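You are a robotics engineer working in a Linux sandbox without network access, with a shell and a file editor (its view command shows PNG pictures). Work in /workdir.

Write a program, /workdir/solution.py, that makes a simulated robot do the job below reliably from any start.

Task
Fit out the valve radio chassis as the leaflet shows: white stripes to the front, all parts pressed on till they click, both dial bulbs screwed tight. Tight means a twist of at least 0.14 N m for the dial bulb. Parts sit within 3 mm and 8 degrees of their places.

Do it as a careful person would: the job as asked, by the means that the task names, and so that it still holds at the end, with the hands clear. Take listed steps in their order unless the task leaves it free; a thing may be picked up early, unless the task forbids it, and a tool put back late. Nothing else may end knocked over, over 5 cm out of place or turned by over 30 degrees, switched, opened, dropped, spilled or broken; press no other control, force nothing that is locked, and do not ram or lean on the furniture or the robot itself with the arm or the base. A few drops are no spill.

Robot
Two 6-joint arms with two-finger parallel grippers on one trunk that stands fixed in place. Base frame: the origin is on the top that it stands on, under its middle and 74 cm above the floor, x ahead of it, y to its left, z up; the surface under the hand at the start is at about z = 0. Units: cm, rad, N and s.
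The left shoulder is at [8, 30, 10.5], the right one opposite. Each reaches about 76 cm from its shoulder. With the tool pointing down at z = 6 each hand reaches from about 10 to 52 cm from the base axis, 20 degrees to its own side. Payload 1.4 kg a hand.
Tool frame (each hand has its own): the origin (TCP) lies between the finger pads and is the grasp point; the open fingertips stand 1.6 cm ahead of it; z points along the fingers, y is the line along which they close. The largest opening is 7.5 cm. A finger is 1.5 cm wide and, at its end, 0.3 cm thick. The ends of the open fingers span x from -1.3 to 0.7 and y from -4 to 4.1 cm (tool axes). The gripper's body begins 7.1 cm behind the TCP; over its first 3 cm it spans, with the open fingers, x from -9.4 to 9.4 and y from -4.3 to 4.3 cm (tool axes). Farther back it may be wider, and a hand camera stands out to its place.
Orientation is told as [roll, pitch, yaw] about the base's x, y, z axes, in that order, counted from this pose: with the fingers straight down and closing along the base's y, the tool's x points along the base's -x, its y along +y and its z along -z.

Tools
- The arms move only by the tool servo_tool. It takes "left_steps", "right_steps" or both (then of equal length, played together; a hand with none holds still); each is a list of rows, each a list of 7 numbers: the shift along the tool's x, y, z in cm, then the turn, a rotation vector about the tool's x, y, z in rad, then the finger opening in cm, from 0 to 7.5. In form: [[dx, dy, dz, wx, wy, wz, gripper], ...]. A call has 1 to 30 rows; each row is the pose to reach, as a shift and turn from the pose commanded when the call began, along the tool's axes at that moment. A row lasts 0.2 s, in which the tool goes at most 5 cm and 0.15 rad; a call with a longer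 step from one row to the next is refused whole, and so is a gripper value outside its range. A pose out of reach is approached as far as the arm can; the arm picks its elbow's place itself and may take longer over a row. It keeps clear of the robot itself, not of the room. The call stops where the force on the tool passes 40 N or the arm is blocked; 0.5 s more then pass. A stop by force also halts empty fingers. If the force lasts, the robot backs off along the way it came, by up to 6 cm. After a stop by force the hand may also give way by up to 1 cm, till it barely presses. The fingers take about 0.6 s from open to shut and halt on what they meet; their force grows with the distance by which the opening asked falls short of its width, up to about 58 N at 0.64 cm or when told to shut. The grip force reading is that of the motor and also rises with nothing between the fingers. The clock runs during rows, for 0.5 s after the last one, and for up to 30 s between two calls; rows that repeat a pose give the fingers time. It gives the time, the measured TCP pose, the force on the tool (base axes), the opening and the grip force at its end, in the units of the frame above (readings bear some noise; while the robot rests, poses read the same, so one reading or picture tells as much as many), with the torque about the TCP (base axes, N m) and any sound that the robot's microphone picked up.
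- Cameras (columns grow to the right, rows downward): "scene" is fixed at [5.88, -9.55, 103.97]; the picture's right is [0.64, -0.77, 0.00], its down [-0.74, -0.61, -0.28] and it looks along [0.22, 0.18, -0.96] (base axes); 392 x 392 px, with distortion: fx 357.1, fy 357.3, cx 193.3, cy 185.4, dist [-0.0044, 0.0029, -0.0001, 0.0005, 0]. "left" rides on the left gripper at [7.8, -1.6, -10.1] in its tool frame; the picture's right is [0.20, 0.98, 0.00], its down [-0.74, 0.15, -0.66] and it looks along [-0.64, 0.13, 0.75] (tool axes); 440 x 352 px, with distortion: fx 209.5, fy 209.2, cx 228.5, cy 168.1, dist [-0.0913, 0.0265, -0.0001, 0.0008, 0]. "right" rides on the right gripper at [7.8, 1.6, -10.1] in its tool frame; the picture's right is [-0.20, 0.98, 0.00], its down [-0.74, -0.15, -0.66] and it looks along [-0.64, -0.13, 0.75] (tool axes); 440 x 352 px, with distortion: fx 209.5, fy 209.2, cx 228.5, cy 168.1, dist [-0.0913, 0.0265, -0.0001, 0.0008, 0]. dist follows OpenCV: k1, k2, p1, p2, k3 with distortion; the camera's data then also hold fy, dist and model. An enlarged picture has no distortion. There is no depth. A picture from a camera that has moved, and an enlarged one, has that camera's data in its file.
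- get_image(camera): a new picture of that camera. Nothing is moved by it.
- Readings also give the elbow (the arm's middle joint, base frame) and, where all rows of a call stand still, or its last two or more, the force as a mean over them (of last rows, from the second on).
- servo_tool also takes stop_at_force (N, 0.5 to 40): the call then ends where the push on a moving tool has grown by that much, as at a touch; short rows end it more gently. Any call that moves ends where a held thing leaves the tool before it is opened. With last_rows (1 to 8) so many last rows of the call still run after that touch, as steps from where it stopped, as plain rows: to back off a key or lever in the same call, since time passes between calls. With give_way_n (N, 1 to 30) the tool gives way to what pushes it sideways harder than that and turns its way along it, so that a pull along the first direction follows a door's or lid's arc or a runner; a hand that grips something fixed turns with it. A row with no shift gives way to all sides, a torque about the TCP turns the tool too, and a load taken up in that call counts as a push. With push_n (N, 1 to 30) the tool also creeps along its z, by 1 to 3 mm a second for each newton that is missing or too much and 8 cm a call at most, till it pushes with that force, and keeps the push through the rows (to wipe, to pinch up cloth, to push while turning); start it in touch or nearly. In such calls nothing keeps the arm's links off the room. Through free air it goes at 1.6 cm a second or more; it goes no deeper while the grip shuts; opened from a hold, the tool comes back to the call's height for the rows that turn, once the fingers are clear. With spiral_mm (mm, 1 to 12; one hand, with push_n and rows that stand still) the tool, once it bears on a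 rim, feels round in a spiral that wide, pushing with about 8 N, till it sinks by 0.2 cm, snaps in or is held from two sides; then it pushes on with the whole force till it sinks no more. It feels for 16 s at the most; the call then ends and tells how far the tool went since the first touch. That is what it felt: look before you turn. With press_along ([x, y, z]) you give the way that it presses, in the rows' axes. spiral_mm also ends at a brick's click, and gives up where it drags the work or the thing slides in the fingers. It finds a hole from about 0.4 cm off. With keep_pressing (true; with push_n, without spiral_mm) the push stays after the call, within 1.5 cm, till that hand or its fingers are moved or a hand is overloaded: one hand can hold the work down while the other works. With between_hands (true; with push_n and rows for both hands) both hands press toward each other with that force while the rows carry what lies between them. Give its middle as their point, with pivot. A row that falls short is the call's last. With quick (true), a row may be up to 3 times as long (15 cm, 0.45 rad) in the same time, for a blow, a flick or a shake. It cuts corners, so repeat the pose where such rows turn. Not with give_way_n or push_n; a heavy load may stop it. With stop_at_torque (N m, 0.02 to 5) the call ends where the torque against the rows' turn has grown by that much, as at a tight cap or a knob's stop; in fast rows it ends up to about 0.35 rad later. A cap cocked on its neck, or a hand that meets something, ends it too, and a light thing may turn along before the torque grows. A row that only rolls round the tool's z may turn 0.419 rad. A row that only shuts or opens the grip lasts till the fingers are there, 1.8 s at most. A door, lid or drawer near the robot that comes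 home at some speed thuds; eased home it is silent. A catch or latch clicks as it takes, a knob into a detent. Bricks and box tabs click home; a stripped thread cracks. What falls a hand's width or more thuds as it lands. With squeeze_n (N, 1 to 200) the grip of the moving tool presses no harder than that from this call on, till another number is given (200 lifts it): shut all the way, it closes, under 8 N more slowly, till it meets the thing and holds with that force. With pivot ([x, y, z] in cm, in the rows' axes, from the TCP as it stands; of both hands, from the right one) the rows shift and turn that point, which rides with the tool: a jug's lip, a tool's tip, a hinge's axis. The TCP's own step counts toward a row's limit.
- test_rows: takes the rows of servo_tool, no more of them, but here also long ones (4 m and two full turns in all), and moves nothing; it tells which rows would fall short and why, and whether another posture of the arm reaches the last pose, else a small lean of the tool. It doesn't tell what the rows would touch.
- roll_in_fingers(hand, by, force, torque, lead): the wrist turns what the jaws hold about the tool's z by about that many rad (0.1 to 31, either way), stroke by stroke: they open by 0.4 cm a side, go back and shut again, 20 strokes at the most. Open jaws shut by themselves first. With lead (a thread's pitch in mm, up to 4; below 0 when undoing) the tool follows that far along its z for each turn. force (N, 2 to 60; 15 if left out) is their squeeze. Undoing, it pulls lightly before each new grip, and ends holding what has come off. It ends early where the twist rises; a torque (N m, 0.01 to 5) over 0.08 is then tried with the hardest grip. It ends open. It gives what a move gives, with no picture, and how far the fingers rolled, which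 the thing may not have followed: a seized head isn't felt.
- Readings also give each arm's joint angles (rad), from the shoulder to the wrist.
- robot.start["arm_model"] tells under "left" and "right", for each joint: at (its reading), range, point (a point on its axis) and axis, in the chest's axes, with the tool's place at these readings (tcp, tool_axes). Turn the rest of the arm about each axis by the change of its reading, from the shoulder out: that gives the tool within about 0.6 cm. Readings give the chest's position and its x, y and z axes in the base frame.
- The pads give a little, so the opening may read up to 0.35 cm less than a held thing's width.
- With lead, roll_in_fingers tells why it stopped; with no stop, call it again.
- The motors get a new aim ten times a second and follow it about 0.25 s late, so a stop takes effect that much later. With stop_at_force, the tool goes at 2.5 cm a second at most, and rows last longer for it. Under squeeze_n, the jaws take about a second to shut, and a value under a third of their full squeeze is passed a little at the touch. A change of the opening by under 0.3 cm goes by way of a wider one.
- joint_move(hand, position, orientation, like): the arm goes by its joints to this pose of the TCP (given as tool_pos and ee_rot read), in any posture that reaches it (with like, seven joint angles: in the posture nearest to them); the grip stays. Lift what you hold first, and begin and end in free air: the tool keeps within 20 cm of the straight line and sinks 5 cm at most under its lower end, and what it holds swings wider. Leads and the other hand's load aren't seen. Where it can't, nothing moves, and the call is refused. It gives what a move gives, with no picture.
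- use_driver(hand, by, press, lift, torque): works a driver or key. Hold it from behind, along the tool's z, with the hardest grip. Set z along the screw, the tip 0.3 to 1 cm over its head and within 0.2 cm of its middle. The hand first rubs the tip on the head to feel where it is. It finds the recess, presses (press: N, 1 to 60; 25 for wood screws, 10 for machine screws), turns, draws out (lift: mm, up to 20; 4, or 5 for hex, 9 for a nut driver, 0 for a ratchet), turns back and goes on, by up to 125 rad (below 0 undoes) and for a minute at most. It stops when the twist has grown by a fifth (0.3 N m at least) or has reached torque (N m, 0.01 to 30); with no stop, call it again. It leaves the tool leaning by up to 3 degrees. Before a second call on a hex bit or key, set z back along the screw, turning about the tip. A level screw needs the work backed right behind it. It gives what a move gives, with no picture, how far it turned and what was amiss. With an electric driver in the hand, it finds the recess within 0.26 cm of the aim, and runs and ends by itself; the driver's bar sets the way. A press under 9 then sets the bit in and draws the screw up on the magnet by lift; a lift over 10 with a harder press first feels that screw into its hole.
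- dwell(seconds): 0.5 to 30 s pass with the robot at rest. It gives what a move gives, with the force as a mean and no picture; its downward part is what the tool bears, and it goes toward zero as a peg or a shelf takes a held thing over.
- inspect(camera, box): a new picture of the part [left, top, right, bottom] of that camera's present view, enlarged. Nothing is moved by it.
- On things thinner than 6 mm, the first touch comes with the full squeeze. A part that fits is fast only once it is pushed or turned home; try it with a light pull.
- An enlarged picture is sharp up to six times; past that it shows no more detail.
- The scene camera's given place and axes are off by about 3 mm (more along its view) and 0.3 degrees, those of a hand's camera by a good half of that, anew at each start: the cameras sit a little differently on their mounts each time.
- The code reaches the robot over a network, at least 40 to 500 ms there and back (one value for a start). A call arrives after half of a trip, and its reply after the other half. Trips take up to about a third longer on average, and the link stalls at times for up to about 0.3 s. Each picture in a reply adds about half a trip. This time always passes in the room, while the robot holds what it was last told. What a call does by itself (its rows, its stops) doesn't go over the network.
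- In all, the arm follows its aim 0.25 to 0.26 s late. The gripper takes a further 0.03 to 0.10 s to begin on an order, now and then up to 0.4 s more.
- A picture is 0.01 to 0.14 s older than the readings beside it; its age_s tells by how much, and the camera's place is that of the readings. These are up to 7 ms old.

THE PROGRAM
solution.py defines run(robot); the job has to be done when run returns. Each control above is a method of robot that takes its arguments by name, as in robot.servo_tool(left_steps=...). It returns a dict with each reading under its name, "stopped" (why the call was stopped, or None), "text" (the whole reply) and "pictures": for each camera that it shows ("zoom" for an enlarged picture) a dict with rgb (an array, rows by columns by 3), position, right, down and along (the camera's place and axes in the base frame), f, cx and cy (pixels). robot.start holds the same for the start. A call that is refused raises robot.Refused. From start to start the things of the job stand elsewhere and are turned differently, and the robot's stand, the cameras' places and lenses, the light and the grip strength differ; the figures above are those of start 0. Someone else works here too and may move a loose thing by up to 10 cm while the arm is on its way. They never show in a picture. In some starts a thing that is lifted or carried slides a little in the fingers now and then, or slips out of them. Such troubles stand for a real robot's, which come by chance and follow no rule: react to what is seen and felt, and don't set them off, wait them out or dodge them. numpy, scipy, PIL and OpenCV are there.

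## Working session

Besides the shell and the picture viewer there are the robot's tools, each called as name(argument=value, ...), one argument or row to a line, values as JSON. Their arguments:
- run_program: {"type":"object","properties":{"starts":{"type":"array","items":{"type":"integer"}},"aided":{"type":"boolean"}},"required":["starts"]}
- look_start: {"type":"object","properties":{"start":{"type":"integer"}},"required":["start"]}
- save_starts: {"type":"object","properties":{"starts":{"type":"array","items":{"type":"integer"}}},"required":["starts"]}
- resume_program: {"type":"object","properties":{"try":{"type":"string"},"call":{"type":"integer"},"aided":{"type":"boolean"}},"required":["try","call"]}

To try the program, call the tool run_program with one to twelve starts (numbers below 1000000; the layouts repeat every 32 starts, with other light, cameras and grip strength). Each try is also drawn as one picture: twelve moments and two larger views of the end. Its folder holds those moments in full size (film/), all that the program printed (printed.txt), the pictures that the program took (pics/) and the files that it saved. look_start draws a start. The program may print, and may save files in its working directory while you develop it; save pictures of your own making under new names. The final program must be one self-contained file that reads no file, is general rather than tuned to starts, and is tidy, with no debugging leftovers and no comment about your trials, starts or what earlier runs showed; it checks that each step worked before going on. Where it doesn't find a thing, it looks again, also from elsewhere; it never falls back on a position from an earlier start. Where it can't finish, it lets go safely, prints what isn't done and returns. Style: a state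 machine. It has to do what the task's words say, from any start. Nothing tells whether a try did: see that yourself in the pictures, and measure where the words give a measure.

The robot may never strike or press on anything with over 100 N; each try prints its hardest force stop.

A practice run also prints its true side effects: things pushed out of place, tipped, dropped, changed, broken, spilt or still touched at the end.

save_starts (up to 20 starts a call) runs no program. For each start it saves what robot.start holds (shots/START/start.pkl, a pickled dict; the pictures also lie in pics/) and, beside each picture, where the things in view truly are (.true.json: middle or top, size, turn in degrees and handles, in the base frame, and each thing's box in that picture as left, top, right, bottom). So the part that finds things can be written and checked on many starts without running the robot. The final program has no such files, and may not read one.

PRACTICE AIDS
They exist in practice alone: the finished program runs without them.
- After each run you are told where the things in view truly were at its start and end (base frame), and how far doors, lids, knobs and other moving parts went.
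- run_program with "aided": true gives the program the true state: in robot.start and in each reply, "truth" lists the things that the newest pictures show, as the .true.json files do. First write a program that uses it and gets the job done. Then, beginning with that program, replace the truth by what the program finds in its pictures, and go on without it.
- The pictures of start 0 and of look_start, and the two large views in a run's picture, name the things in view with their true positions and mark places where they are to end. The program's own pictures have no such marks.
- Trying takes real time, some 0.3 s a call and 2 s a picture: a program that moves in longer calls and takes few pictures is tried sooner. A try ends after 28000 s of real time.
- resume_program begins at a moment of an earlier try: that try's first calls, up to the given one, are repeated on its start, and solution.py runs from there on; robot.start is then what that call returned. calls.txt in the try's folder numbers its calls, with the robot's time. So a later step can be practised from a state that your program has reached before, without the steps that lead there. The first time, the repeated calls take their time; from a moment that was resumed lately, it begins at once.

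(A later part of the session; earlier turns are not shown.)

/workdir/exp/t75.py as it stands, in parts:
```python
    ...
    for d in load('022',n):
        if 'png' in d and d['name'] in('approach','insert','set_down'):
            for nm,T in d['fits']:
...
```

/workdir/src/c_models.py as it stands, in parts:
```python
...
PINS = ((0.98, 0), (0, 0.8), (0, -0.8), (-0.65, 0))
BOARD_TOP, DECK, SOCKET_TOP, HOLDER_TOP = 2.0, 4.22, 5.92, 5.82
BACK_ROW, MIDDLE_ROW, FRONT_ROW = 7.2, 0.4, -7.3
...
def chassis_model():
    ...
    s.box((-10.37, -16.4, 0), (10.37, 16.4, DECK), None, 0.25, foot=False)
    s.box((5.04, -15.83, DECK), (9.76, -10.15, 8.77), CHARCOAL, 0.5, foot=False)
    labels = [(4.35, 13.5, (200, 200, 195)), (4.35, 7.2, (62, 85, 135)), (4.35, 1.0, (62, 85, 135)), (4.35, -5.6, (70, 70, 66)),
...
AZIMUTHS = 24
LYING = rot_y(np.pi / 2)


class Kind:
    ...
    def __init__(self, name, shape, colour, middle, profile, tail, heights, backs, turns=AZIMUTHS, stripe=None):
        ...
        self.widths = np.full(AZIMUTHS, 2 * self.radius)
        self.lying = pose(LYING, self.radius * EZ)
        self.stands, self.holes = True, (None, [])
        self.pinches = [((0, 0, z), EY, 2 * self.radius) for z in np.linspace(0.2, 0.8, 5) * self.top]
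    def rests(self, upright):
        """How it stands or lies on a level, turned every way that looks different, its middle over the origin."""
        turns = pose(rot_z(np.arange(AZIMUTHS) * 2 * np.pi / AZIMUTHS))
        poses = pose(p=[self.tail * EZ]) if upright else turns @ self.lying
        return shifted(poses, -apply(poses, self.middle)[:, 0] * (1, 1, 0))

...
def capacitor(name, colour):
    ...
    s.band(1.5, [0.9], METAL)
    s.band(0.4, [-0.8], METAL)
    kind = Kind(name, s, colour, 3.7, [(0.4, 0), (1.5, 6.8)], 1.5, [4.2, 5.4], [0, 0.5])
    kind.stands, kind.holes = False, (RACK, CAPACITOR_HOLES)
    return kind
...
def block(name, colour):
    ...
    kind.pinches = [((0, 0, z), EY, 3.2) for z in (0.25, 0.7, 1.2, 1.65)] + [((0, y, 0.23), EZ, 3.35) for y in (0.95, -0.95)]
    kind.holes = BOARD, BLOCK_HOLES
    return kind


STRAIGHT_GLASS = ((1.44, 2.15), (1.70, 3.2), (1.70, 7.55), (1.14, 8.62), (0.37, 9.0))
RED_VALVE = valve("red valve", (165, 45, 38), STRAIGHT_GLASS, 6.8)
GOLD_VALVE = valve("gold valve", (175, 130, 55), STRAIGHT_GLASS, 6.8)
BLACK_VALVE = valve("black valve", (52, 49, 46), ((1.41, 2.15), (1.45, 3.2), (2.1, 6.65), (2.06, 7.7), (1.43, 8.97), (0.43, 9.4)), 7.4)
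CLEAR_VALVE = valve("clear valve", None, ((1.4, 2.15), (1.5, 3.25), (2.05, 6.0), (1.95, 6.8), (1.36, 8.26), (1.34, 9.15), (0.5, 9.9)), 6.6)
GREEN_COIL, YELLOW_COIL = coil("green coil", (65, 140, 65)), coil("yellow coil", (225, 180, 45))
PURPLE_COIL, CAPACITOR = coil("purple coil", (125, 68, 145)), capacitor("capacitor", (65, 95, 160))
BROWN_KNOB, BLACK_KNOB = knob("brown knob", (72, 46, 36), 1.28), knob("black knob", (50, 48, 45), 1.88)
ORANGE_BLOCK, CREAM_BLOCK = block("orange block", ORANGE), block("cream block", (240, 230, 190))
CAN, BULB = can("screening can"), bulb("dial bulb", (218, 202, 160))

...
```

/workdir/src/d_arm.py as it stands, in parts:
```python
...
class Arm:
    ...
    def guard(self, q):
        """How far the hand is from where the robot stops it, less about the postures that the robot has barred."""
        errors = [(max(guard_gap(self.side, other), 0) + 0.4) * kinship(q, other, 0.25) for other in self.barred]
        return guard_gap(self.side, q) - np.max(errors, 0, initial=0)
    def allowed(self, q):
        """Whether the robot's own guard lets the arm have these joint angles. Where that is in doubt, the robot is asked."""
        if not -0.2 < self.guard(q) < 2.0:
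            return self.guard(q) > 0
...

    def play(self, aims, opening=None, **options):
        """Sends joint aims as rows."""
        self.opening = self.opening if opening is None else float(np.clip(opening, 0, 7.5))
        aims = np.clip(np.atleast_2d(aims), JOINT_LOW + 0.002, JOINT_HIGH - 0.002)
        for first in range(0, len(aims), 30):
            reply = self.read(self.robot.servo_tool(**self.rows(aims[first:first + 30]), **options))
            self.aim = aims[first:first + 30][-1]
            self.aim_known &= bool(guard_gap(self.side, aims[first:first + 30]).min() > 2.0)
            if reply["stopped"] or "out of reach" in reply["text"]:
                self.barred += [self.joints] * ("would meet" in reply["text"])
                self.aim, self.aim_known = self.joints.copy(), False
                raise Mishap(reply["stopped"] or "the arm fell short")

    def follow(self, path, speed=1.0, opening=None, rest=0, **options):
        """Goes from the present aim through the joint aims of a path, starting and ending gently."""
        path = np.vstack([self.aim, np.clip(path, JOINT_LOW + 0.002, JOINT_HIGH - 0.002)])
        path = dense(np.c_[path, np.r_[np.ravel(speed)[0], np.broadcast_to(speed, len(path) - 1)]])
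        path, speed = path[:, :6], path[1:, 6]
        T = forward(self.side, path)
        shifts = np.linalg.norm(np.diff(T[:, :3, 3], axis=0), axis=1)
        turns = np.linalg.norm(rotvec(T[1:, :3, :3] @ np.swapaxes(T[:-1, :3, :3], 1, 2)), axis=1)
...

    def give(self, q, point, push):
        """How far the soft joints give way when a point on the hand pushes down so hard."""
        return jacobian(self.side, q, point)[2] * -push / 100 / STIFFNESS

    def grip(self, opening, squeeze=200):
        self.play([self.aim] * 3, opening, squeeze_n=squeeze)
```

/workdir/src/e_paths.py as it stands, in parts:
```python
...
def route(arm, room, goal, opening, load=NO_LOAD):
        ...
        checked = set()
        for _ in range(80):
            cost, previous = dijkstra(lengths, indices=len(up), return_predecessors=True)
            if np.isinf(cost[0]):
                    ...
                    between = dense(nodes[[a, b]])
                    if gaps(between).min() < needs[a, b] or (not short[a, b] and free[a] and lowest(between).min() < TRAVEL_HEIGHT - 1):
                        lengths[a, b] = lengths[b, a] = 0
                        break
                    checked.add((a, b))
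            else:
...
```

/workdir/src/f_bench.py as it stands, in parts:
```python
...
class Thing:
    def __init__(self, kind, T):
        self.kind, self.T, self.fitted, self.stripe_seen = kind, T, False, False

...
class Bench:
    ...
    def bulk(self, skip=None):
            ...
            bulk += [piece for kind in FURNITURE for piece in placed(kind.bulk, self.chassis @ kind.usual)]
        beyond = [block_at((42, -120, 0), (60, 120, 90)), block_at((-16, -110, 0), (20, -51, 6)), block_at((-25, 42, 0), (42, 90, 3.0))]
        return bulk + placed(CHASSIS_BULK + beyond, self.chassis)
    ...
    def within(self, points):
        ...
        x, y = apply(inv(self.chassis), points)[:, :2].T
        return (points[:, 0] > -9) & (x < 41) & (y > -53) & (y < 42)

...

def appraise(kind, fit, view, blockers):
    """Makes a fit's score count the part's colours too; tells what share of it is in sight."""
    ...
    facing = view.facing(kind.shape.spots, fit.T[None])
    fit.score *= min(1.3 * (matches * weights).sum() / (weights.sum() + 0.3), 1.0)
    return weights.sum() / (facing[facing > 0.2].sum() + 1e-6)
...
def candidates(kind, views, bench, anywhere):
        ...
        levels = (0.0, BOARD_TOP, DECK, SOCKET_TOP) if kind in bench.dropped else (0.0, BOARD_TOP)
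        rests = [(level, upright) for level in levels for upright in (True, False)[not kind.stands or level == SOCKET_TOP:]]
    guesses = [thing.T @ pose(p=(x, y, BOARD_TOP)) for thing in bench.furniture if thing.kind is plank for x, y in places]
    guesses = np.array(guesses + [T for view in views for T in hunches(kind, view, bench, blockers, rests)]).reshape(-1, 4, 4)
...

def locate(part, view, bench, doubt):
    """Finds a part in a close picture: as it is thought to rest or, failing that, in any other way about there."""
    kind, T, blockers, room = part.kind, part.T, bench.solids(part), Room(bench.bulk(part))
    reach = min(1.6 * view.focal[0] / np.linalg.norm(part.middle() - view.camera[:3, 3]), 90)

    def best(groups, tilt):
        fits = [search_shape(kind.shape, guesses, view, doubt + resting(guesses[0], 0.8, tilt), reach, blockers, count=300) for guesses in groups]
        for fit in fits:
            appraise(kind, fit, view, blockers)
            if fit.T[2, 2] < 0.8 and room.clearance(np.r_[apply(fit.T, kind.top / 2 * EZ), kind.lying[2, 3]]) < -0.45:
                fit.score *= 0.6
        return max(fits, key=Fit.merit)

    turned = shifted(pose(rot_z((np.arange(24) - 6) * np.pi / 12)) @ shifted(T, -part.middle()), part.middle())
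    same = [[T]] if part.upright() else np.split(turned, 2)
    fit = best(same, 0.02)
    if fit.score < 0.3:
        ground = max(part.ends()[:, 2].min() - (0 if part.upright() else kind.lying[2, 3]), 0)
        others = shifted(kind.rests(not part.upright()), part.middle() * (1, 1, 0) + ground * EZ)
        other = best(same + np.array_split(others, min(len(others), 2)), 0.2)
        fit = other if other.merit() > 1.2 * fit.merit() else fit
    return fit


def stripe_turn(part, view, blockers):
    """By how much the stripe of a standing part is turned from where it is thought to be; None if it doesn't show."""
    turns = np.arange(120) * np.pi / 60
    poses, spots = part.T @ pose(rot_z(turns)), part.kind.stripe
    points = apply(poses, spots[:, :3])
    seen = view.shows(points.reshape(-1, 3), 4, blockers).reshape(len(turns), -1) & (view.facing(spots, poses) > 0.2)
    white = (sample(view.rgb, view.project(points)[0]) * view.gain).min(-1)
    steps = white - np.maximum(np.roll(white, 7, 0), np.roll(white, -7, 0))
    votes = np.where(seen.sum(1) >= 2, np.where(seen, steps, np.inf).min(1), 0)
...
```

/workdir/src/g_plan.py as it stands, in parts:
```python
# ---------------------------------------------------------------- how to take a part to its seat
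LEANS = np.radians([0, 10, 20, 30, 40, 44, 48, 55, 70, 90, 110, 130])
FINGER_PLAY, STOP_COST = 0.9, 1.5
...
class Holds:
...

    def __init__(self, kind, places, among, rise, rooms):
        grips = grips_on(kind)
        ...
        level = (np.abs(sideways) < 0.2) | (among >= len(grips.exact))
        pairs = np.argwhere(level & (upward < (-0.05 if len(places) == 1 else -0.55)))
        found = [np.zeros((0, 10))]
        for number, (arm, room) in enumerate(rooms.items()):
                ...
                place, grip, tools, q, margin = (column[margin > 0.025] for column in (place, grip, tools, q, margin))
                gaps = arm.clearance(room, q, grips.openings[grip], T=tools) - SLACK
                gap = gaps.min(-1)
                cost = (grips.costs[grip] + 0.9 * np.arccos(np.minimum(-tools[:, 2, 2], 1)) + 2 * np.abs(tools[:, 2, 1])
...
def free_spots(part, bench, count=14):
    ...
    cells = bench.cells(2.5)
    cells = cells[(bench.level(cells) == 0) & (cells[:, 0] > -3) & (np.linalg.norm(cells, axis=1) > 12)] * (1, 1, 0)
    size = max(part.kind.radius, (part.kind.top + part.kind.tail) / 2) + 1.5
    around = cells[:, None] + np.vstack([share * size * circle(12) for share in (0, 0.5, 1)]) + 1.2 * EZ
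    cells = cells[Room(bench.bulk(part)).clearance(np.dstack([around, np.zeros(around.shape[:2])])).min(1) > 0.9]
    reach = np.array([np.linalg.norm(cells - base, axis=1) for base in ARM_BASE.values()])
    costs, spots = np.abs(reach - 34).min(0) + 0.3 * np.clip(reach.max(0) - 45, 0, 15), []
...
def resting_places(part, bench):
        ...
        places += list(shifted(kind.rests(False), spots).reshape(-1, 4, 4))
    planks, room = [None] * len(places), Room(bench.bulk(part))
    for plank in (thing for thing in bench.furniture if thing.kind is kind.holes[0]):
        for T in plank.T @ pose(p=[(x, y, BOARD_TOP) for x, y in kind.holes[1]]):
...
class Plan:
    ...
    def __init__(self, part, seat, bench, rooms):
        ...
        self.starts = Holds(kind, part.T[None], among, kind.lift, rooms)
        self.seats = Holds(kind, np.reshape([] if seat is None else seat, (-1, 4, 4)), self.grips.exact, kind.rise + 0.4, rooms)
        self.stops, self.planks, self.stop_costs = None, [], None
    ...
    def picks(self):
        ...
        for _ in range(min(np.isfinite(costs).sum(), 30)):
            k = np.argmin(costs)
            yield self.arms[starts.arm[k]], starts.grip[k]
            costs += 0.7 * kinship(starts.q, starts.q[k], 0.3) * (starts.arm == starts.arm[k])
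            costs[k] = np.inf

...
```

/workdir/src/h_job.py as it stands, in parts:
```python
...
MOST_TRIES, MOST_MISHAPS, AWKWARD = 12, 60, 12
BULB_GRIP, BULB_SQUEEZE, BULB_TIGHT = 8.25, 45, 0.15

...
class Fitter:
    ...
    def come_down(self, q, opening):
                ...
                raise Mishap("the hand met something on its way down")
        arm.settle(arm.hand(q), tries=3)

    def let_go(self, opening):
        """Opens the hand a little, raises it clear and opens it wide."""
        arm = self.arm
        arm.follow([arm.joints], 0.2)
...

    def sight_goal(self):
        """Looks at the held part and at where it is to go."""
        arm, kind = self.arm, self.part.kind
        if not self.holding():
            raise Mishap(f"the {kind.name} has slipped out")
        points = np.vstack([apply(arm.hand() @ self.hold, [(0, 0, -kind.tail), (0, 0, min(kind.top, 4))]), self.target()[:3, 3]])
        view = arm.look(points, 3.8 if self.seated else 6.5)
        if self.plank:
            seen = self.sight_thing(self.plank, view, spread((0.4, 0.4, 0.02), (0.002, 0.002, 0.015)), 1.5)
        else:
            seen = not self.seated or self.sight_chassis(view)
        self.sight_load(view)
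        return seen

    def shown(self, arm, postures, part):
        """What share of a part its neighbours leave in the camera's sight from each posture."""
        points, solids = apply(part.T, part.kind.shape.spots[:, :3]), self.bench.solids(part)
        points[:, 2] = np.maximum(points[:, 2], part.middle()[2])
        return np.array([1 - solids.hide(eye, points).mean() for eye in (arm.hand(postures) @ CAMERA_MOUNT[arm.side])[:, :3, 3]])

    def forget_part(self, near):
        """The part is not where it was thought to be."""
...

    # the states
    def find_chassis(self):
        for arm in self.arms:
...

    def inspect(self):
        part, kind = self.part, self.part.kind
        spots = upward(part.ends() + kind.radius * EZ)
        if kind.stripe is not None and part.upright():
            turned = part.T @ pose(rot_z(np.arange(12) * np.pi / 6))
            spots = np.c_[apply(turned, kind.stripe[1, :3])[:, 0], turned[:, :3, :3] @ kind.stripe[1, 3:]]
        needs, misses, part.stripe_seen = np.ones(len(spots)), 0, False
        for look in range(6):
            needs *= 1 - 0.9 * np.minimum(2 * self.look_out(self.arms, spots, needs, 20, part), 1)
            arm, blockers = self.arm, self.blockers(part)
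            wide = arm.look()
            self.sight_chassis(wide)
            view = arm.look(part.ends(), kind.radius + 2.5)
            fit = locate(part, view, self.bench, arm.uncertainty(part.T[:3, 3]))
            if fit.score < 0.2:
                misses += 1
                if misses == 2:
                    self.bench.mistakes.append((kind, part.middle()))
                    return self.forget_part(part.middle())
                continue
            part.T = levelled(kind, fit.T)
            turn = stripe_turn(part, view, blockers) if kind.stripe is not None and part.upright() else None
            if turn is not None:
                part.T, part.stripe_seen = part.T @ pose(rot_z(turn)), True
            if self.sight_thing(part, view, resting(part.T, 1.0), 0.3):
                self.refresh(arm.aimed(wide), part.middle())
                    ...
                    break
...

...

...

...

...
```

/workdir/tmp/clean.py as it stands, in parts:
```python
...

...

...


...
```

```bash
cd /workdir && python exp/sum.py 022 17 | cut -c1-250; grep -n "^INSPECT capacitor\|^SEARCH capacitor\|goal.*rack\|^SEARCH dial\|^INSPECT dial" runs/022_start17/out.txt | head; grep -A14 "goal.*rack" runs/022_start17/out.txt | cut -c1-150 | grep -v "learn\|sight_load" | tail -12; grep -m1 -A12 "^INSPECT dial" runs/022_start17/out.txt | cut -c1-120
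```

```text
17: t1828 cpu236 done 5/6 48~ 35 55
    ok  dial bulb @455 161s: iSM S iagn~ w
    BAD cream block @788 682s: iiagd{brown knob cant be brought over it}Rd iagd iarrgn{ has slipped out}RS iagrrrd iagd iagd iagnpX iagnpX iagnpX iagnpX iagnpX iagd
    ok  capacitor @1532 289s: iagnC{place for  doesnt show}Rn~d iSM Sr iS iagnp
58:INSPECT dial bulb t172 call 51 view 21 cpu 59
184:INSPECT dial bulb t455 call 201 view 27 cpu 66
197:SEARCH dial bulb t465 call 207 view 31 cpu 69
213:SEARCH dial bulb t552 call 235 view 43 cpu 90
217:INSPECT dial bulb t562 call 238 view 44 cpu 92
774:INSPECT capacitor t1470 call 755 view 121 cpu 184
814:INSPECT capacitor t1532 call 793 view 126 cpu 189
847:    goal False rack [43.23 43.99  2.  ] [88.99  0.  ] q [-0.04  0.52  1.72  0.95 -0.92  1.48]
869:INSPECT capacitor t1611 call 837 view 134 cpu 196
880:SEARCH capacitor t1624 call 844 view 138 cpu 200
    goal False rack [43.23 43.99  2.  ] [88.99  0.  ] q [-0.04  0.52  1.72  0.95 -0.92  1.48]
INSERT capacitor t1580 call 818 view 132 cpu 195
      search sight_thing 0.55 n68 s0.7 view 133
    thing rack True [30.56 47.82 -0.01] [-1.08  0.02]
    load [ 0.03 -0.08 -0.01 -0.25  0.28  0.01]
    align [1.75] off [-0.08 -0.02  1.59  0.15  0.58 -0.13] F [ 0.9 -0.1  0.3] w 2.88
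      search sight_thing 0.59 n73 s0.7 view 134
    thing rack True [30.59 47.89 -0.01] [-1.31  0.04]
    load [ 0.   -0.09 -0.04 -0.19 -0.1   0.13]
    align [1.75] off [-0.17 -0.03  1.63 -0.09  0.47 -0.04] F [ 1.6 -0.5 -0.6] w 2.88
    lower [0.85 0.04 1.5 ] off [-0.23  0.13  1.48  1.31  0.87 -0.46] F [-0.1 -2.1  5. ] w 2.88
INSPECT dial bulb t172 call 51 view 21 cpu 59
      chassis not seen, view 22
      search best 0.73 n177 s1.3 view 23
      search sight_thing 0.77 n177 s0.7 view 23
      learn 0.77 n177 s0.8 [ 0.    0.02  0.01  0.85 -0.2   0.73]
    thing dial bulb True [28.15 -0.13  2.13] [1.73 2.08]
PLAN dial bulb t179 call 54 view 23 cpu 60
    plan dial bulb cost 0.45 direct 644 211
APPROACH dial bulb t179 call 54 view 23 cpu 60
      search sight_thing 0.82 n187 s1.1 view 24
      learn 0.81 n187 s1.1 [-0.19 -0.02  0.03  0.38  0.74 -0.32]
    thing dial bulb True [27.99 -0.15  2.16] [1.42 2.45]
    pick left 18 of 1656 z [-0.01  0.04 -1.  ]
```

```bash
cd /workdir && sed -n '184,196p;858,879p' runs/022_start17/out.txt | cut -c1-130 | grep -v "learn\|chassis not"; python exp/show.py 022_start17 29 31 134 136
```

```text
INSPECT dial bulb t455 call 201 view 27 cpu 66
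      search sight_chassis 0.00 n0 s0.0 view 28
      search best 0.50 n167 s0.5 view 29
      search best 0.51 n167 s0.3 view 29
      search best 0.33 n222 s0.5 view 29
      search best 0.30 n227 s0.7 view 29
      search sight_chassis 0.00 n0 s0.0 view 30
      search best 0.52 n169 s1.3 view 31
      search best 0.56 n172 s0.4 view 31
      search best 0.33 n226 s0.5 view 31
      search best 0.33 n208 s0.1 view 31
      sight_load 0.65 n263 s0.7 [-0.02 -0.04 -0.   -0.37  0.14 -0.02]
    load [ 0.   -0.09 -0.04 -0.19 -0.1   0.13]
    align [1.75] off [-0.17 -0.03  1.63 -0.09  0.47 -0.04] F [ 1.6 -0.5 -0.6] w 2.88
    lower [0.85 0.04 1.5 ] off [-0.23  0.13  1.48  1.31  0.87 -0.46] F [-0.1 -2.1  5. ] w 2.88
    stir [0.85 0.18] off [-0.27 -0.25  0.3  -0.95  0.81  0.07] F [-0.5  0.   0.5] w 2.88
SET_DOWN capacitor t1602 call 832 view 134 cpu 196
    lower [-0.3   0.06] off [-0.19  0.1   0.24  0.48  0.45  0.05] F [-1.1 -1.3  3.6] w 2.88
RELEASE capacitor t1605 call 833 view 134 cpu 196
    grip (3.78,) 3.79
    grip (7.5,) 7.49
CHOOSE capacitor t1611 call 837 view 134 cpu 196
INSPECT capacitor t1611 call 837 view 134 cpu 196
      search best 0.74 n285 s0.6 view 136
      search best 0.74 n285 s0.2 view 136
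      search best 0.13 n264 s0.2 view 136
      search best 0.16 n295 s0.2 view 136
      search best 0.65 n287 s0.5 view 138
      search best 0.65 n289 s0.2 view 138
      search best 0.22 n266 s0.1 view 138
      search best 0.23 n267 s0.5 view 138
```

View /workdir/tmp/s.png

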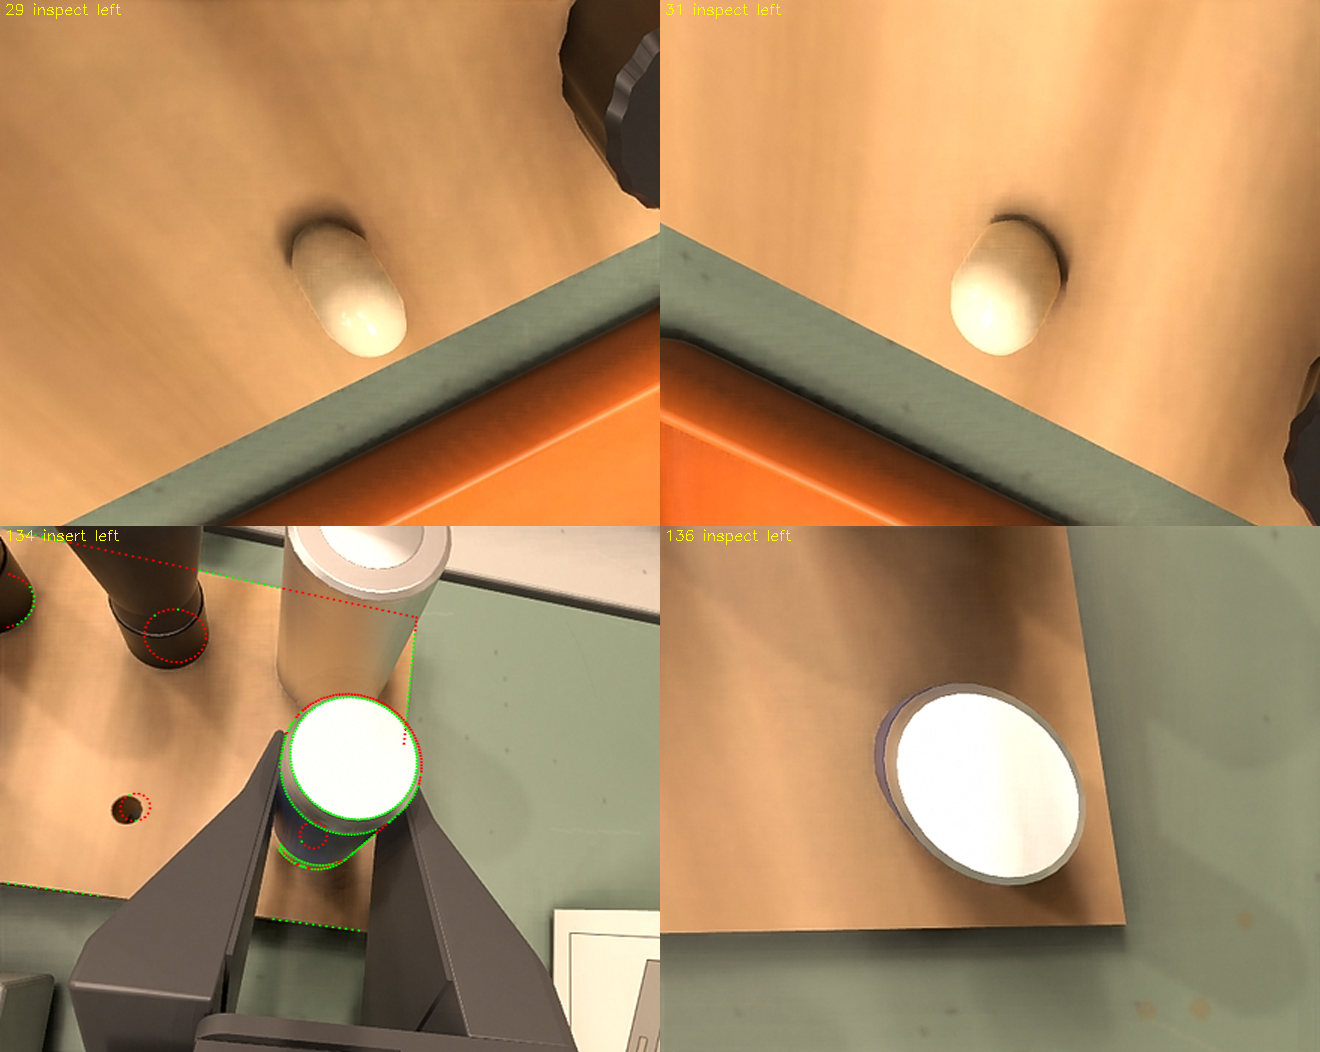

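```bash
cd /workdir && python - <<'E'
import json,glob,numpy as np
S={}
for n in range(32):
    for f in glob.glob('/workdir/shots/%d/**/*.true.json'%n,recursive=True):
        j=json.load(open(f)); j=j if isinstance(j,list) else j.get('things',j)
        R=[t for t in j if 'rack' in t['name'] or 'board' in t['name']]
        for r in R:
            S.setdefault((r['name'],tuple(r['size'])),set()).add(n)
            if 'rack' in r['name']:
                yaw=np.radians(r.get('turn',r.get('yaw',r.get('yaw_deg',0)))); c=np.array(r['centre'])
                for t in j:
                    d=np.array(t.get('centre',[0,0,0]))-c
                    if abs(d[0])<16 and abs(d[1])<7 and t is not r: S.setdefault(('on',t['name'][-9:],int(round(d[0]/3.2))),[]).append(round(d[0],1))
for k,v in sorted(S.items(),key=str): print(k,(len(v),np.mean(list(v)).round(2)) if k[0]=='on' else len(v))
E
```

```text
(no output)
```

```bash
cd /workdir && python - <<'E'
import json,glob,numpy as np
S={}
for n in range(32):
    for f in glob.glob('/workdir/shots/%d/**/*.true.json'%n,recursive=True):
        j=json.load(open(f)); j=j if isinstance(j,list) else j.get('things',j)
        for t in j: S.setdefault(t['name'],t)
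print(list(S)); print([t for k,t in S.items() if 'block' in k or 'tray' in k or 'stand' in k][:2])
E
cat > exp/t85.py <<'E'
exec(open('/workdir/exp/tl.py').read())
for kind in (RACK,BOARD):
  H=[h for h in (VALVE_HOLES+CAPACITOR_HOLES if kind is RACK else COIL_HOLES+BULB_HOLES)]; res={}
  for run,n in (('022',17),('022',1),('022',3),('022',6),('021',2),('021',4),('021',7)):
    L=load(run,n)
    for d in L:
        for name,T in d.get('fits',[]):
            if name==kind.name and 'png' in d:
                v=toview(d)
                for x,y in H:
                    s=Shape(); r=1.15 if (x,y) in (VALVE_HOLES if kind is RACK else COIL_HOLES) else .52; s.disc(x,y,2,r,CHARCOAL,WOOD); s.done()
                    f=fit_shape(s,T,[v],spread((.4,.4,.001),.0001),(12,8,5,3),count=60)
                    if f.score>.45 and f.count>30: res.setdefault((x,y),[]).append((T[:3,:3].T@(f.T-T)[:3,3])[:2])
  for k,v in res.items(): print(kind.name,k,len(v),np.median(v,0).round(2),np.std(v,0).round(2))
E
python exp/t85.py
```

```text
['valve radio chassis', 'red valve', 'gold valve', 'clear glass valve', 'black valve', 'green coil', 'yellow coil', 'purple coil', 'screening can', 'blue capacitor', 'dial bulb', 'brown fluted knob', 'black fluted knob']
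[]
rack (6.4, -3.5) 2 [-0.26 -0.12] [0.   0.02]
board (12.8, 3.5) 3 [-0.05 -0.03] [0.07 0.01]
board (6.4, 3.5) 4 [-0.01 -0.01] [0.01 0.02]
board (-6.4, -3.5) 2 [-0.04  0.02] [0.   0.01]
board (12.8, -3.5) 1 [ 0.07 -0.03] [0. 0.]
board (-6.4, 3.5) 2 [-0.04  0.01] [0.   0.01]
```

```bash
cd /workdir && cat > exp/t86.py <<'E'
exec(open('/workdir/exp/tl.py').read())
for kind in (RACK,BOARD):
  tot={}
  for run,n in (('022',17),('022',1),('022',3),('022',6),('021',2),('021',4)):
    L=load(run,n); b=restore([d for d in L if d['name']=='snap'][1]); th=[f for f in b.furniture if f.kind is kind][0]; bl=b.solids()
    bl=b.solids(th); V=[toview(d) for d in L if 'png' in d and d['name'] in('survey','calibrate','search','inspect')]
    V=[v for v in V if v.shows(apply(th.T,[(16,0,2),(-16,0,2)]),5).all()][:4]
    for v in V:
        for l in (15.7,15.88,16.05,16.2,16.4):
            for w in (6.5,6.62,6.75,6.9):
                s=Shape(); s.box((-l,-w,0),(l,w,1.96),WOOD); s.done()
                tot.setdefault((l,w),[]).append(fit_shape(s,th.T,[v],spread((.7,.7,.05),(.003,.003,.02)),(6,4,3,2),bl,count=300).score)
  print(kind.name,len(tot[16.2,6.5])); print(np.array([np.mean(v) for v in tot.values()]).reshape(5,4).round(2))
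E
python exp/t86.py
```

```text
rack 22
[[0.55 0.55 0.52 0.51]
 [0.57 0.56 0.53 0.52]
 [0.54 0.54 0.51 0.49]
 [0.52 0.51 0.48 0.47]
 [0.5  0.49 0.47 0.45]]
board 21
[[0.63 0.57 0.48 0.47]
 [0.65 0.6  0.5  0.5 ]
 [0.6  0.56 0.46 0.45]
 [0.58 0.53 0.44 0.43]
 [0.56 0.51 0.42 0.41]]
```

```bash
cd /workdir && cp -r src src_bak4 && cat > tmp/e1.py <<'E'
from sub import *
# geometry, arm
sub('a','from enum import Enum\n','import re\nfrom enum import Enum\n')
sub('a','''def wrap(a):
    return (a + np.pi) % (2 * np.pi) - np.pi


''','')
sub('a','''def apart(A, B):
    """Distance and angle between two poses."""
    return np.linalg.norm(A[:3, 3] - B[:3, 3]), np.linalg.norm(rotvec(A[:3, :3] @ B[:3, :3].T))


''','')
sub('d','kinship(q, other, 0.25) for other in self.barred','kinship(q, other, 0.35) for other in self.barred')
sub('d','if not -0.2 < self.guard(q) < 2.0:','if not -0.2 < self.guard(q) < 3.0:')
redo('d','play','''
    def play(self, aims, opening=None, **options):
        """Sends joint aims as rows."""
        self.opening = self.opening if opening is None else float(np.clip(opening, 0, 7.5))
        aims = np.clip(np.atleast_2d(aims), JOINT_LOW + 0.002, JOINT_HIGH - 0.002)
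        for first in range(0, len(aims), 30):
            way = np.vstack([self.aim, aims[first:first + 30]])
            reply = self.read(self.robot.servo_tool(**self.rows(way[1:]), **options))
            self.aim = way[-1]
            self.aim_known &= bool(guard_gap(self.side, way[1:]).min() > 2.0)
            if reply["stopped"] or "out of reach" in reply["text"]:
                self.aim, self.aim_known = self.joints.copy(), False
                short = re.search(r"\\(row (\\d+):.*short by ([\\d.]+) cm", reply["text"])
                if short and not reply["stopped"]:
                    # Only a stop takes the aim back to where the hand is; a push stays on.
                    last = way[int(short[1]) - 1:][:2]
                    self.aim = last.mean(0) if np.abs(last[1] - last[0]).max() < 0.05 else self.aim
                self.barred += [self.aim] * ("would meet" in reply["text"])
                raise Mishap(reply["stopped"] or "the arm fell short")
''')
redo('d','give','''
    def give(self, q, point, push):
        """How far the soft joints give way when a point on the hand pushes down so hard."""
        _, points, axes = arm_chain(self.side, q)
        return np.cross(axes, point[..., None, :] - points)[..., 2] * -push / 100 / STIFFNESS
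''')
# models
sub('c','BOARD_TOP, DECK, SOCKET_TOP, HOLDER_TOP = 2.0, 4.22, 5.92, 5.82','BOARD_TOP, DECK, SOCKET_TOP, HOLDER_TOP, TRANSFORMER_TOP = 2.0, 4.22, 5.92, 5.82, 8.77')
sub('c','(9.76, -10.15, 8.77)','(9.76, -10.15, TRANSFORMER_TOP)')
sub('c','''        self.lying = pose(LYING, self.radius * EZ)
''','''        self.lying, self.erect = pose(LYING, self.radius * EZ), pose(p=[tail * EZ])
''')
sub('c','''        turns = pose(rot_z(np.arange(AZIMUTHS) * 2 * np.pi / AZIMUTHS))
        poses = pose(p=[self.tail * EZ]) if upright else turns @ self.lying
''','''        poses = self.erect if upright else TURNS @ self.lying
''')
sub('c','LYING = rot_y(np.pi / 2)\n','TURNS = pose(rot_z(np.arange(AZIMUTHS) * 2 * np.pi / AZIMUTHS))\nLYING, BLOCK_FLIP = rot_y(np.pi / 2), pose(rot(np.pi * EX), 1.94 * EZ)\n')
sub('c','''    s.band(0.4, [-0.8], METAL)
''','''    s.band(0.4, [-0.8], METAL)
    s.lid(0.8, 6.8, WHITE)
''')
sub('c','''    kind.holes = BOARD, BLOCK_HOLES
    return kind
''','''    kind.holes = BOARD, BLOCK_HOLES
    kind.erect = np.concatenate([TURNS[:12] @ BLOCK_FLIP, TURNS @ pose(rot(np.pi / 2 * EX), 1.6 * EZ)])
    return kind


def block_pins():
    s = Shape()
    add_pins(s, [(0, 0.95), (0, -0.95)], 0.19, 1.5)
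    s.bodies.append(box_planes((-0.8, -1.6, 0), (0.8, 1.6, 1.94)))
    return s.done()
''')
sub('c','''CAN, BULB = can(''','''BLOCKS, BLOCK_PINS = (ORANGE_BLOCK, CREAM_BLOCK), block_pins()
LOOKALIKES = (RED_VALVE, GOLD_VALVE, GREEN_COIL, YELLOW_COIL, PURPLE_COIL) + BLOCKS
CAN, BULB = can(''')
# bench
sub('f','self.fitted, self.stripe_seen = kind, T, False, False','self.fitted, self.stripe_seen, self.misses = kind, T, False, False, 0')
sub('f','block_at((-25, 42, 0), (42, 90, 3.0))','block_at((-25, 38, 0), (42, 90, 10))')
sub('f','(y > -53) & (y < 42)','(y > -53) & (y < 37)')
sub('f','''        rests = [(level, upright) for level in levels for upright in (True, False)[not kind.stands or level == SOCKET_TOP:]]
''','''        stands = kind.stands or (kind in BLOCKS and kind in bench.dropped)
        rests = [(level, upright) for level in levels for upright in (True, False)[not stands or level == SOCKET_TOP:]]
        rests += [(TRANSFORMER_TOP, False)] * (kind in BLOCKS)
''')
sub('f','''def appraise(kind, fit, view, blockers):''','''def appraise(kind, fit, view, blockers, least=0.0):''')
sub('f','fit.score *= min(1.3 * (matches * weights).sum() / (weights.sum() + 0.3), 1.0)','fit.score *= np.clip(1.3 * (matches * weights).sum() / (weights.sum() + 0.3), least, 1.0)')
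redo('f','locate','''
def locate(part, view, bench, doubt):
    """Finds a part in a close picture: as it is thought to rest or, failing that, in any other way about there."""
    kind, T, blockers, room = part.kind, part.T, bench.solids(part), Room(bench.bulk(part))
    reach = min(1.6 * view.focal[0] / np.linalg.norm(part.middle() - view.camera[:3, 3]), 90)

    def best(groups, tilt):
        fits = [search_shape(kind.shape, group, view, doubt + resting(group[0], 0.8, tilt), reach, blockers, count=300) for group in groups]
        for fit in fits:
            appraise(kind, fit, view, blockers, 0.5 * (kind not in LOOKALIKES and fit.score > 0.45))
            if fit.T[2, 2] < 0.8 and room.clearance(np.r_[apply(fit.T, kind.top / 2 * EZ), kind.lying[2, 3]]) < -0.45:
                fit.score *= 0.6
        return max(fits, key=Fit.merit)

    turned = shifted(np.roll(TURNS, 6, 0) @ shifted(T, -part.middle()), part.middle())
    same = [[T]] if part.upright() else np.split(turned, 2)
    fit = best(same, 0.02)
    if fit.score < 0.3:
        balls = moved_balls(T, kind.balls)
        ground = max(bench.level(part.middle()[None])[0], (balls[:, 2] - balls[:, 3]).min())
        ways = [kind.rests(upright) for upright in ((False, True) if kind in BLOCKS else (not part.upright(),))]
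        others = [group for way in ways for group in np.array_split(way, max(len(way) // 12, 1))]
        other = best(same + [shifted(group, part.middle() * (1, 1, 0) + ground * EZ) for group in others], 0.2)
        fit = other if other.merit() > 1.2 * fit.merit() else fit
    return fit


def pins_side(T, view, blockers):
    """Where a picture shows a block's pins: 1 if where they are thought to be, -1 if at its other end, 0 if it doesn't tell."""
    here, there = (fit_shape(BLOCK_PINS, U, [view], spread(0.07, 0.02), (5, 3, 2), blockers, count=100).score for U in (T, T @ BLOCK_FLIP))
    return int(here > max(2 * there, 0.12)) - int(there > max(2 * here, 0.25))
''')
# paths
sub('e','''        for _ in range(80):
''','''        spans = (nodes - nodes[:, None]) * JOINT_COSTS
        for _ in range(120):
''')
sub('e','''                    if gaps(between).min() < needs[a, b] or (not short[a, b] and free[a] and lowest(between).min() < TRAVEL_HEIGHT - 1):
                        lengths[a, b] = lengths[b, a] = 0
                        break
''','''                    along = gaps(between)
                    if along.min() < needs[a, b] or (not short[a, b] and free[a] and lowest(between).min() < TRAVEL_HEIGHT - 1):
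                        # The links that pass close to a posture deep in something needn't be tried.
                        towards = ((between[np.argmin(along)] - nodes) * JOINT_COSTS)[:, None]
                        share = np.clip((towards * spans).sum(-1) / ((spans * spans).sum(-1) + 1e-9), 0, 1)
                        passing = np.linalg.norm(towards - share[..., None] * spans, axis=-1) < 0.04 * (wanted - along.min())
                        lengths[passing & ~short] = lengths[a, b] = lengths[b, a] = 0
                        break
''')
# plan
sub('g','55, 70, 90, 110, 130]','55, 70, 90, 110, 130, 138]')
sub('g','def __init__(self, kind, places, among, rise, rooms):','def __init__(self, kind, places, among, rise, rooms, push=0.0):')
sub('g','''        pairs = np.argwhere(level & (upward < (-0.05 if len(places) == 1 else -0.55)))
''','''        free_below = (places[:, 2, 3:] > SOCKET_TOP) | (len(places) == 1)
        pairs = np.argwhere(level & (upward < np.where(free_below, -0.05, -0.55)))
''')
sub('g','''                gaps = arm.clearance(room, q, grips.openings[grip], T=tools) - SLACK
''','''                gaps = arm.clearance(room, q, grips.openings[grip], T=shifted(tools, -0.015 * push * EZ)) - SLACK
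                if push:
                    gaps[:, -1] = np.minimum(gaps[:, -1], arm.guard(q + arm.give(q, places[place, :3, 3], push)))
''')
sub('g','''kind.rise + 0.4, rooms)''','''kind.rise + 0.4, rooms, 0.7 * kind.push)''')
sub('g','''    cells = cells[(bench.level(cells) == 0) & (cells[:, 0] > -3) & (np.linalg.norm(cells, axis=1) > 12)] * (1, 1, 0)
    size = max(part.kind.radius, (part.kind.top + part.kind.tail) / 2) + 1.5
''','''    size = max(part.kind.radius, (part.kind.top + part.kind.tail) / 2) + 1.5
    inside = (apply(inv(bench.chassis), cells)[:, 1] < 34 - size) & (cells[:, 0] > size - 2) & (np.linalg.norm(cells, axis=1) > 14)
    cells = cells[inside & (bench.level(cells) == 0)] * (1, 1, 0)
''')
sub('g','''    planks, room = [None] * len(places), Room(bench.bulk(part))
''','''    room = Room(bench.bulk(part))
    if kind in BLOCKS:
        # A block that lies high can be taken from low down, and so be stood up with less lean.
        tops = [apply(thing.T, grid(-12, 12, 0, 0, 6, BOARD_TOP)) for thing in bench.furniture if thing.kind.top]
        for spot in np.vstack(tops + [apply(bench.chassis, (7.4, -13.0, TRANSFORMER_TOP))]):
            if room.clearance(np.r_[spot + 4 * EZ, 3.5]) > 0 and room.clearance(np.c_[spot + EZ + 2.6 * circle(8), np.zeros(8)]).min() > 0.5:
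                places += list(shifted(kind.rests(False), spot))
    planks = [None] * len(places)
''')
sub('g','''            k = np.argmin(costs)
            yield''','''            k = np.argmin(costs)
            if costs[k] > self.cost + 3:
                return
            yield''')
# job
sub('h','''        arm.settle(arm.hand(q), tries=3)

''','''        arm.settle(arm.hand(q), tries=3)
        if arm.hand()[2, 3] > arm.hand(q)[2, 3] + 0.25:
            raise Mishap("the hand doesn't get all the way down")

''')
redo('h','sight_goal','''
    def sight_goal(self):
        """Looks at the held part and at where it is to go."""
        arm, kind = self.arm, self.part.kind
        if not self.holding():
            raise Mishap(f"the {kind.name} has slipped out")
        points = np.vstack([apply(arm.hand() @ self.hold, [(0, 0, -kind.tail), (0, 0, min(kind.top, 4))]), self.target()[:3, 3]])
        view = arm.look(points, 3.8 if self.seated else 6.5)
        if self.plank:
            seen = self.sight_thing(self.plank, view, spread((0.4, 0.4, 0.02), (0.002, 0.002, 0.015)), 1.5)
        elif self.seated:
            seen = self.sight_chassis(view) or self.follow_chassis()
        else:
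            seen = self.target()[2, 3] < DECK or self.sight_chassis(view) or self.sight_chassis(arm.look())
        self.sight_load(arm.aimed(view))
        if kind in BLOCKS and self.setbacks < 2 and pins_side(arm.hand() @ self.hold, view, self.blockers(self.part)) < 0:
            self.hold, self.first_hold, self.origin = (T @ BLOCK_FLIP for T in (self.hold, self.first_hold, self.origin))
            self.setbacks = 2
            raise Mishap(f"the {kind.name} is held the wrong way round")
        return seen
''')
sub('h','''        if not self.sight_goal() and not (self.seated and self.follow_chassis() and self.sight_goal()):
''','''        if not self.sight_goal():
''')
sub('h','''        if not self.plank:
            self.sight_goal()
''','''        if not self.plank:
            if not self.sight_goal() and self.setbacks < 2:
                raise Mishap(f"the place for the {self.part.kind.name} doesn't show")
''')
redo('h','inspect','''
    def inspect(self):
        part, kind = self.part, self.part.kind
        spots = upward(part.ends() + kind.radius * EZ)
        if kind.stripe is not None and part.upright():
            turned = part.T @ TURNS[::2]
            spots = np.c_[apply(turned, kind.stripe[1, :3])[:, 0], turned[:, :3, :3] @ kind.stripe[1, 3:]]
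        needs, part.stripe_seen = np.ones(len(spots)), False
        for _ in range(6):
            if part.misses >= 2:
                self.bench.mistakes.append((kind, part.middle()))
                return self.forget_part(part.middle())
            needs *= 1 - 0.9 * np.minimum(2 * self.look_out(self.arms, spots, needs, 20, part), 1)
            arm, blockers = self.arm, self.blockers(part)
            wide = arm.look()
            self.sight_chassis(wide)
            view = arm.look(part.ends(), kind.radius + 2.5)
            fit = locate(part, view, self.bench, arm.uncertainty(part.T[:3, 3]))
            if fit.score < 0.2:
                part.misses += 1
                continue
            part.T = levelled(kind, fit.T)
            if kind in BLOCKS:
                side = pins_side(part.T, view, blockers)
                part.T = part.T @ BLOCK_FLIP if side < 0 else part.T
                if not side and not (part.upright() and part.T[2, 3] > BOARD_TOP - 0.5):
                    part.misses += 0.5
                    continue
            turn = stripe_turn(part, view, blockers) if kind.stripe is not None and part.upright() else None
            if turn is not None:
                part.T, part.stripe_seen = part.T @ pose(rot_z(turn)), True
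            if self.sight_thing(part, view, resting(part.T, 1.0), 0.3):
                self.refresh(arm.aimed(wide), part.middle())
                if kind.stripe is None or part.stripe_seen or not part.upright():
                    break
        return State.PLAN
''')
redo('h','approach','''
    def approach(self):
        part, grips = self.part, self.course.grips
        for arm, number in self.course.picks():
            q = arm.solve(part.T @ grips.tools[number])[0]
            rungs, room = way_out(arm, self.room(arm), q, grips.openings[number])
            rungs = ladder(arm, q, np.zeros(3))[len(rungs) - 1:][:5]
            shown = self.shown(arm, rungs, part)
            goals = (arm.solve(T @ grips.tools[number])[0] for T, _, _ in self.course.goals(arm, number)[:3])
            if room > -0.15 and shown.max() > 0.4 and arm.allowed(q) and any(map(arm.allowed, goals)):
                if self.go(arm, rungs[np.argmax(shown - 0.08 * np.arange(len(rungs)))]):
                    break
            arm.troubles.append(q)
        else:
            self.task.tries += 0.5
            if self.course.cost < np.inf and self.task.tries < MOST_TRIES:
                return State.PLAN
            raise Mishap(f"no way to take hold of the {part.kind.name}")
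        self.grip_number, self.posture = number, q
        view = arm.look(part.ends(), part.kind.radius + 2.0)
        if not self.sight_thing(part, view, resting(part.T, 0.2), 2.0) or arm.solve(part.T @ grips.tools[number])[1] < -0.01:
            arm.troubles.append(q)
            return State.CHOOSE
        return State.GRIP
''')
sub('h','''        self.origin, self.held_width = part.T, arm.width
''','''        self.origin, self.held_width = part.T, arm.width
        part.misses = part.misses + 1 if arm.width < 0.3 else 0
''')
sub('h','''                return State.INSERT if self.seated or self.plank else State.SET_DOWN
        raise''','''                return State.INSERT if self.seated or self.plank else State.SET_DOWN
            arm.troubles.append(self.posture)
        raise''')
sub('h','BULB_GRIP, BULB_SQUEEZE, BULB_TIGHT = 8.25, 45, 0.15','BULB_PINCH, BULB_SQUEEZE, BULB_TIGHT = 1.1, 45, 0.15')
sub('h','''        seat, turns, offers = self.seat(), np.arange(-2 * np.pi, 2 * np.pi, 0.1), []
        tools = pose(rot_z(-turns) @ TOOL_DOWN, seat[:3, 3] * (1, 1, 0) + BULB_GRIP * EZ)
        for arm in self.arms:
            q, margin = arm.solve(tools)
            gaps = arm.clearance(self.room(arm, self.part), q, 2.6)
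            free = (margin > 0.04) & (gaps.min(-1) > 0.3) & (gaps[:, -1] > 1.1)
            for run in np.split(np.arange(len(turns)), np.flatnonzero(np.diff(free)) + 1):
                if free[run[0]] and len(run) > 5:
                    stroke = run[max(len(run) - 30, 0) // 2:][:30]
                    offers.append((len(stroke) + 5 * (arm is self.arm) - 5 * arm.shyness(q[stroke[0]]), arm, tools[stroke]))
        if not offers:
            raise Mishap("no room to turn the dial bulb")
        _, arm, tools = max(offers, key=lambda offer: offer[0])
        self.posture = arm.solve(tools[0])[0]
        if not self.go(arm, way_out(arm, self.room(arm), self.posture, 2.6)[0][-1]):
            raise Mishap("no way to the dial bulb")
''','''        seat = self.seat()
        for arm, tools in self.strokes(seat[:3, 3] + BULB_PINCH * EZ)[:8]:
            self.posture, end = arm.solve(tools[[0, -1]])[0]
            if arm.allowed(self.posture) and arm.allowed(end) and self.go(arm, way_out(arm, self.room(arm), self.posture, 2.6)[0][-1]):
                break
        else:
            raise Mishap("no room to turn the dial bulb")
''')
sub('h','''    # the states
''','''    def strokes(self, pinch):
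        """The ways to turn a bulb, the best first: an arm and its tool's poses along one stroke."""
        turns, offers = np.arange(-2 * np.pi, 2 * np.pi, 0.1), []
        for arm in self.arms:
            for lean in (0, 0.25, -0.25, 0.5, -0.5):
                tools = pose(rot_z(-turns) @ rot_y(lean) @ TOOL_DOWN, pinch) @ pose(p=-1.15 * EZ)
                q, margin = arm.solve(tools)
                gaps = arm.clearance(self.room(arm, self.part), q, 2.6)
                free = (margin > 0.04) & (gaps.min(-1) > 0.3) & (gaps[:, -1] > 1.1) & (gaps[:, TIP_BALLS:].min(-1) > 0.7)
                for run in np.split(np.arange(len(turns)), np.flatnonzero(np.diff(free)) + 1):
                    if free[run[0]] and len(run) > 5:
                        stroke = run[max(len(run) - 30, 0) // 2:][:30]
                        worth = np.log(len(stroke)) + 0.25 * (arm is self.arm) - 2.5 * abs(lean) - 0.3 * arm.shyness(q[stroke[0]])
                        offers.append((worth, arm, tools[stroke]))
        return [offer[1:] for offer in sorted(offers, key=lambda offer: -offer[0])]

    # the states
''')
E
PYTHONPATH=. python tmp/e1.py && cat exp/t73.py && cat > exp/t87.py <<'E'
exec(open('/workdir/exp/tl.py').read())
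import glob
for f in sorted(glob.glob('tmp/bench*.pk'),key=lambda f:int(f[9:-3])):
    b=restore(pickle.load(open(f,'rb'))); F=Fitter.__new__(Fitter); F.bench,F.arms,F.arm,F.part=b,arms,arms[0],None; s=''
    for k,p in STEPS[0][:2]:
        o=F.strokes(apply(b.chassis,p)+1.1*EZ)
        s+=' '+('%s%d/%.0f'%(o[0][0].side[0],len(o[0][1]),np.degrees(np.arccos(-o[0][1][0][2,2]))) if o else 'NONE')
    print(f[9:-3]+s,end=' | ')
E
python exp/t87.py
```

```text
exec(open('/workdir/exp/tl.py').read())
for n in map(int,sys.argv[2:]):
    L=load(sys.argv[1],n); done=[]
    for k,d in enumerate(x for x in L if x['name']=='noroute'):
        a=arms[d['side']=='right']; a.errors=d['errors']; room=Room.__new__(Room); room.__dict__.update(d['room']); args=d['args']; ld=args[1] if len(args)>1 else NO_LOAD
        if any(np.abs(np.r_[d['joints'],d['goal']]-o).max()<.25 for o in done): continue
        done.append(np.r_[d['joints'],d['goal']]); s=''
        for nm,q in(('start',d['joints']),('goal',d['goal'])):
            a.joints=a.parking.copy(); ok=route(a,room,q,*args) is not None
            if not ok:
                held=moved_balls(a.hand(q),ld); piv=ld[np.argmin(held[:,2]),:3] if len(ld) else np.zeros(3)
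                r=ladder(a,q,piv); g=a.clearance(room,r,args[0],ld); nms=NAMES[:-7]+['load']*len(ld)+NAMES[-7:]
                s+=' %s %s at %s: '%(nm,q.round(1),a.hand(q)[:3,3].round(0))+' '.join('%s%.1f'%(nms[x.argmin()],x.min()) for x in g[::2])
        print(n,k,d['side'],'load' if len(ld) else '',s or 'both ok %s %s'%(d['joints'].round(1),d['goal'].round(1)))Traceback (most recent call last):
  File "/workdir/exp/t87.py", line 4, in <module>
    b=restore(pickle.load(open(f,'rb'))); F=Fitter.__new__(Fitter); F.bench,F.arms,F.arm,F.part=b,arms,arms[0],None; s=''
                                            ^^^^^^
NameError: name 'Fitter' is not defined. Did you mean: 'filter'?
```

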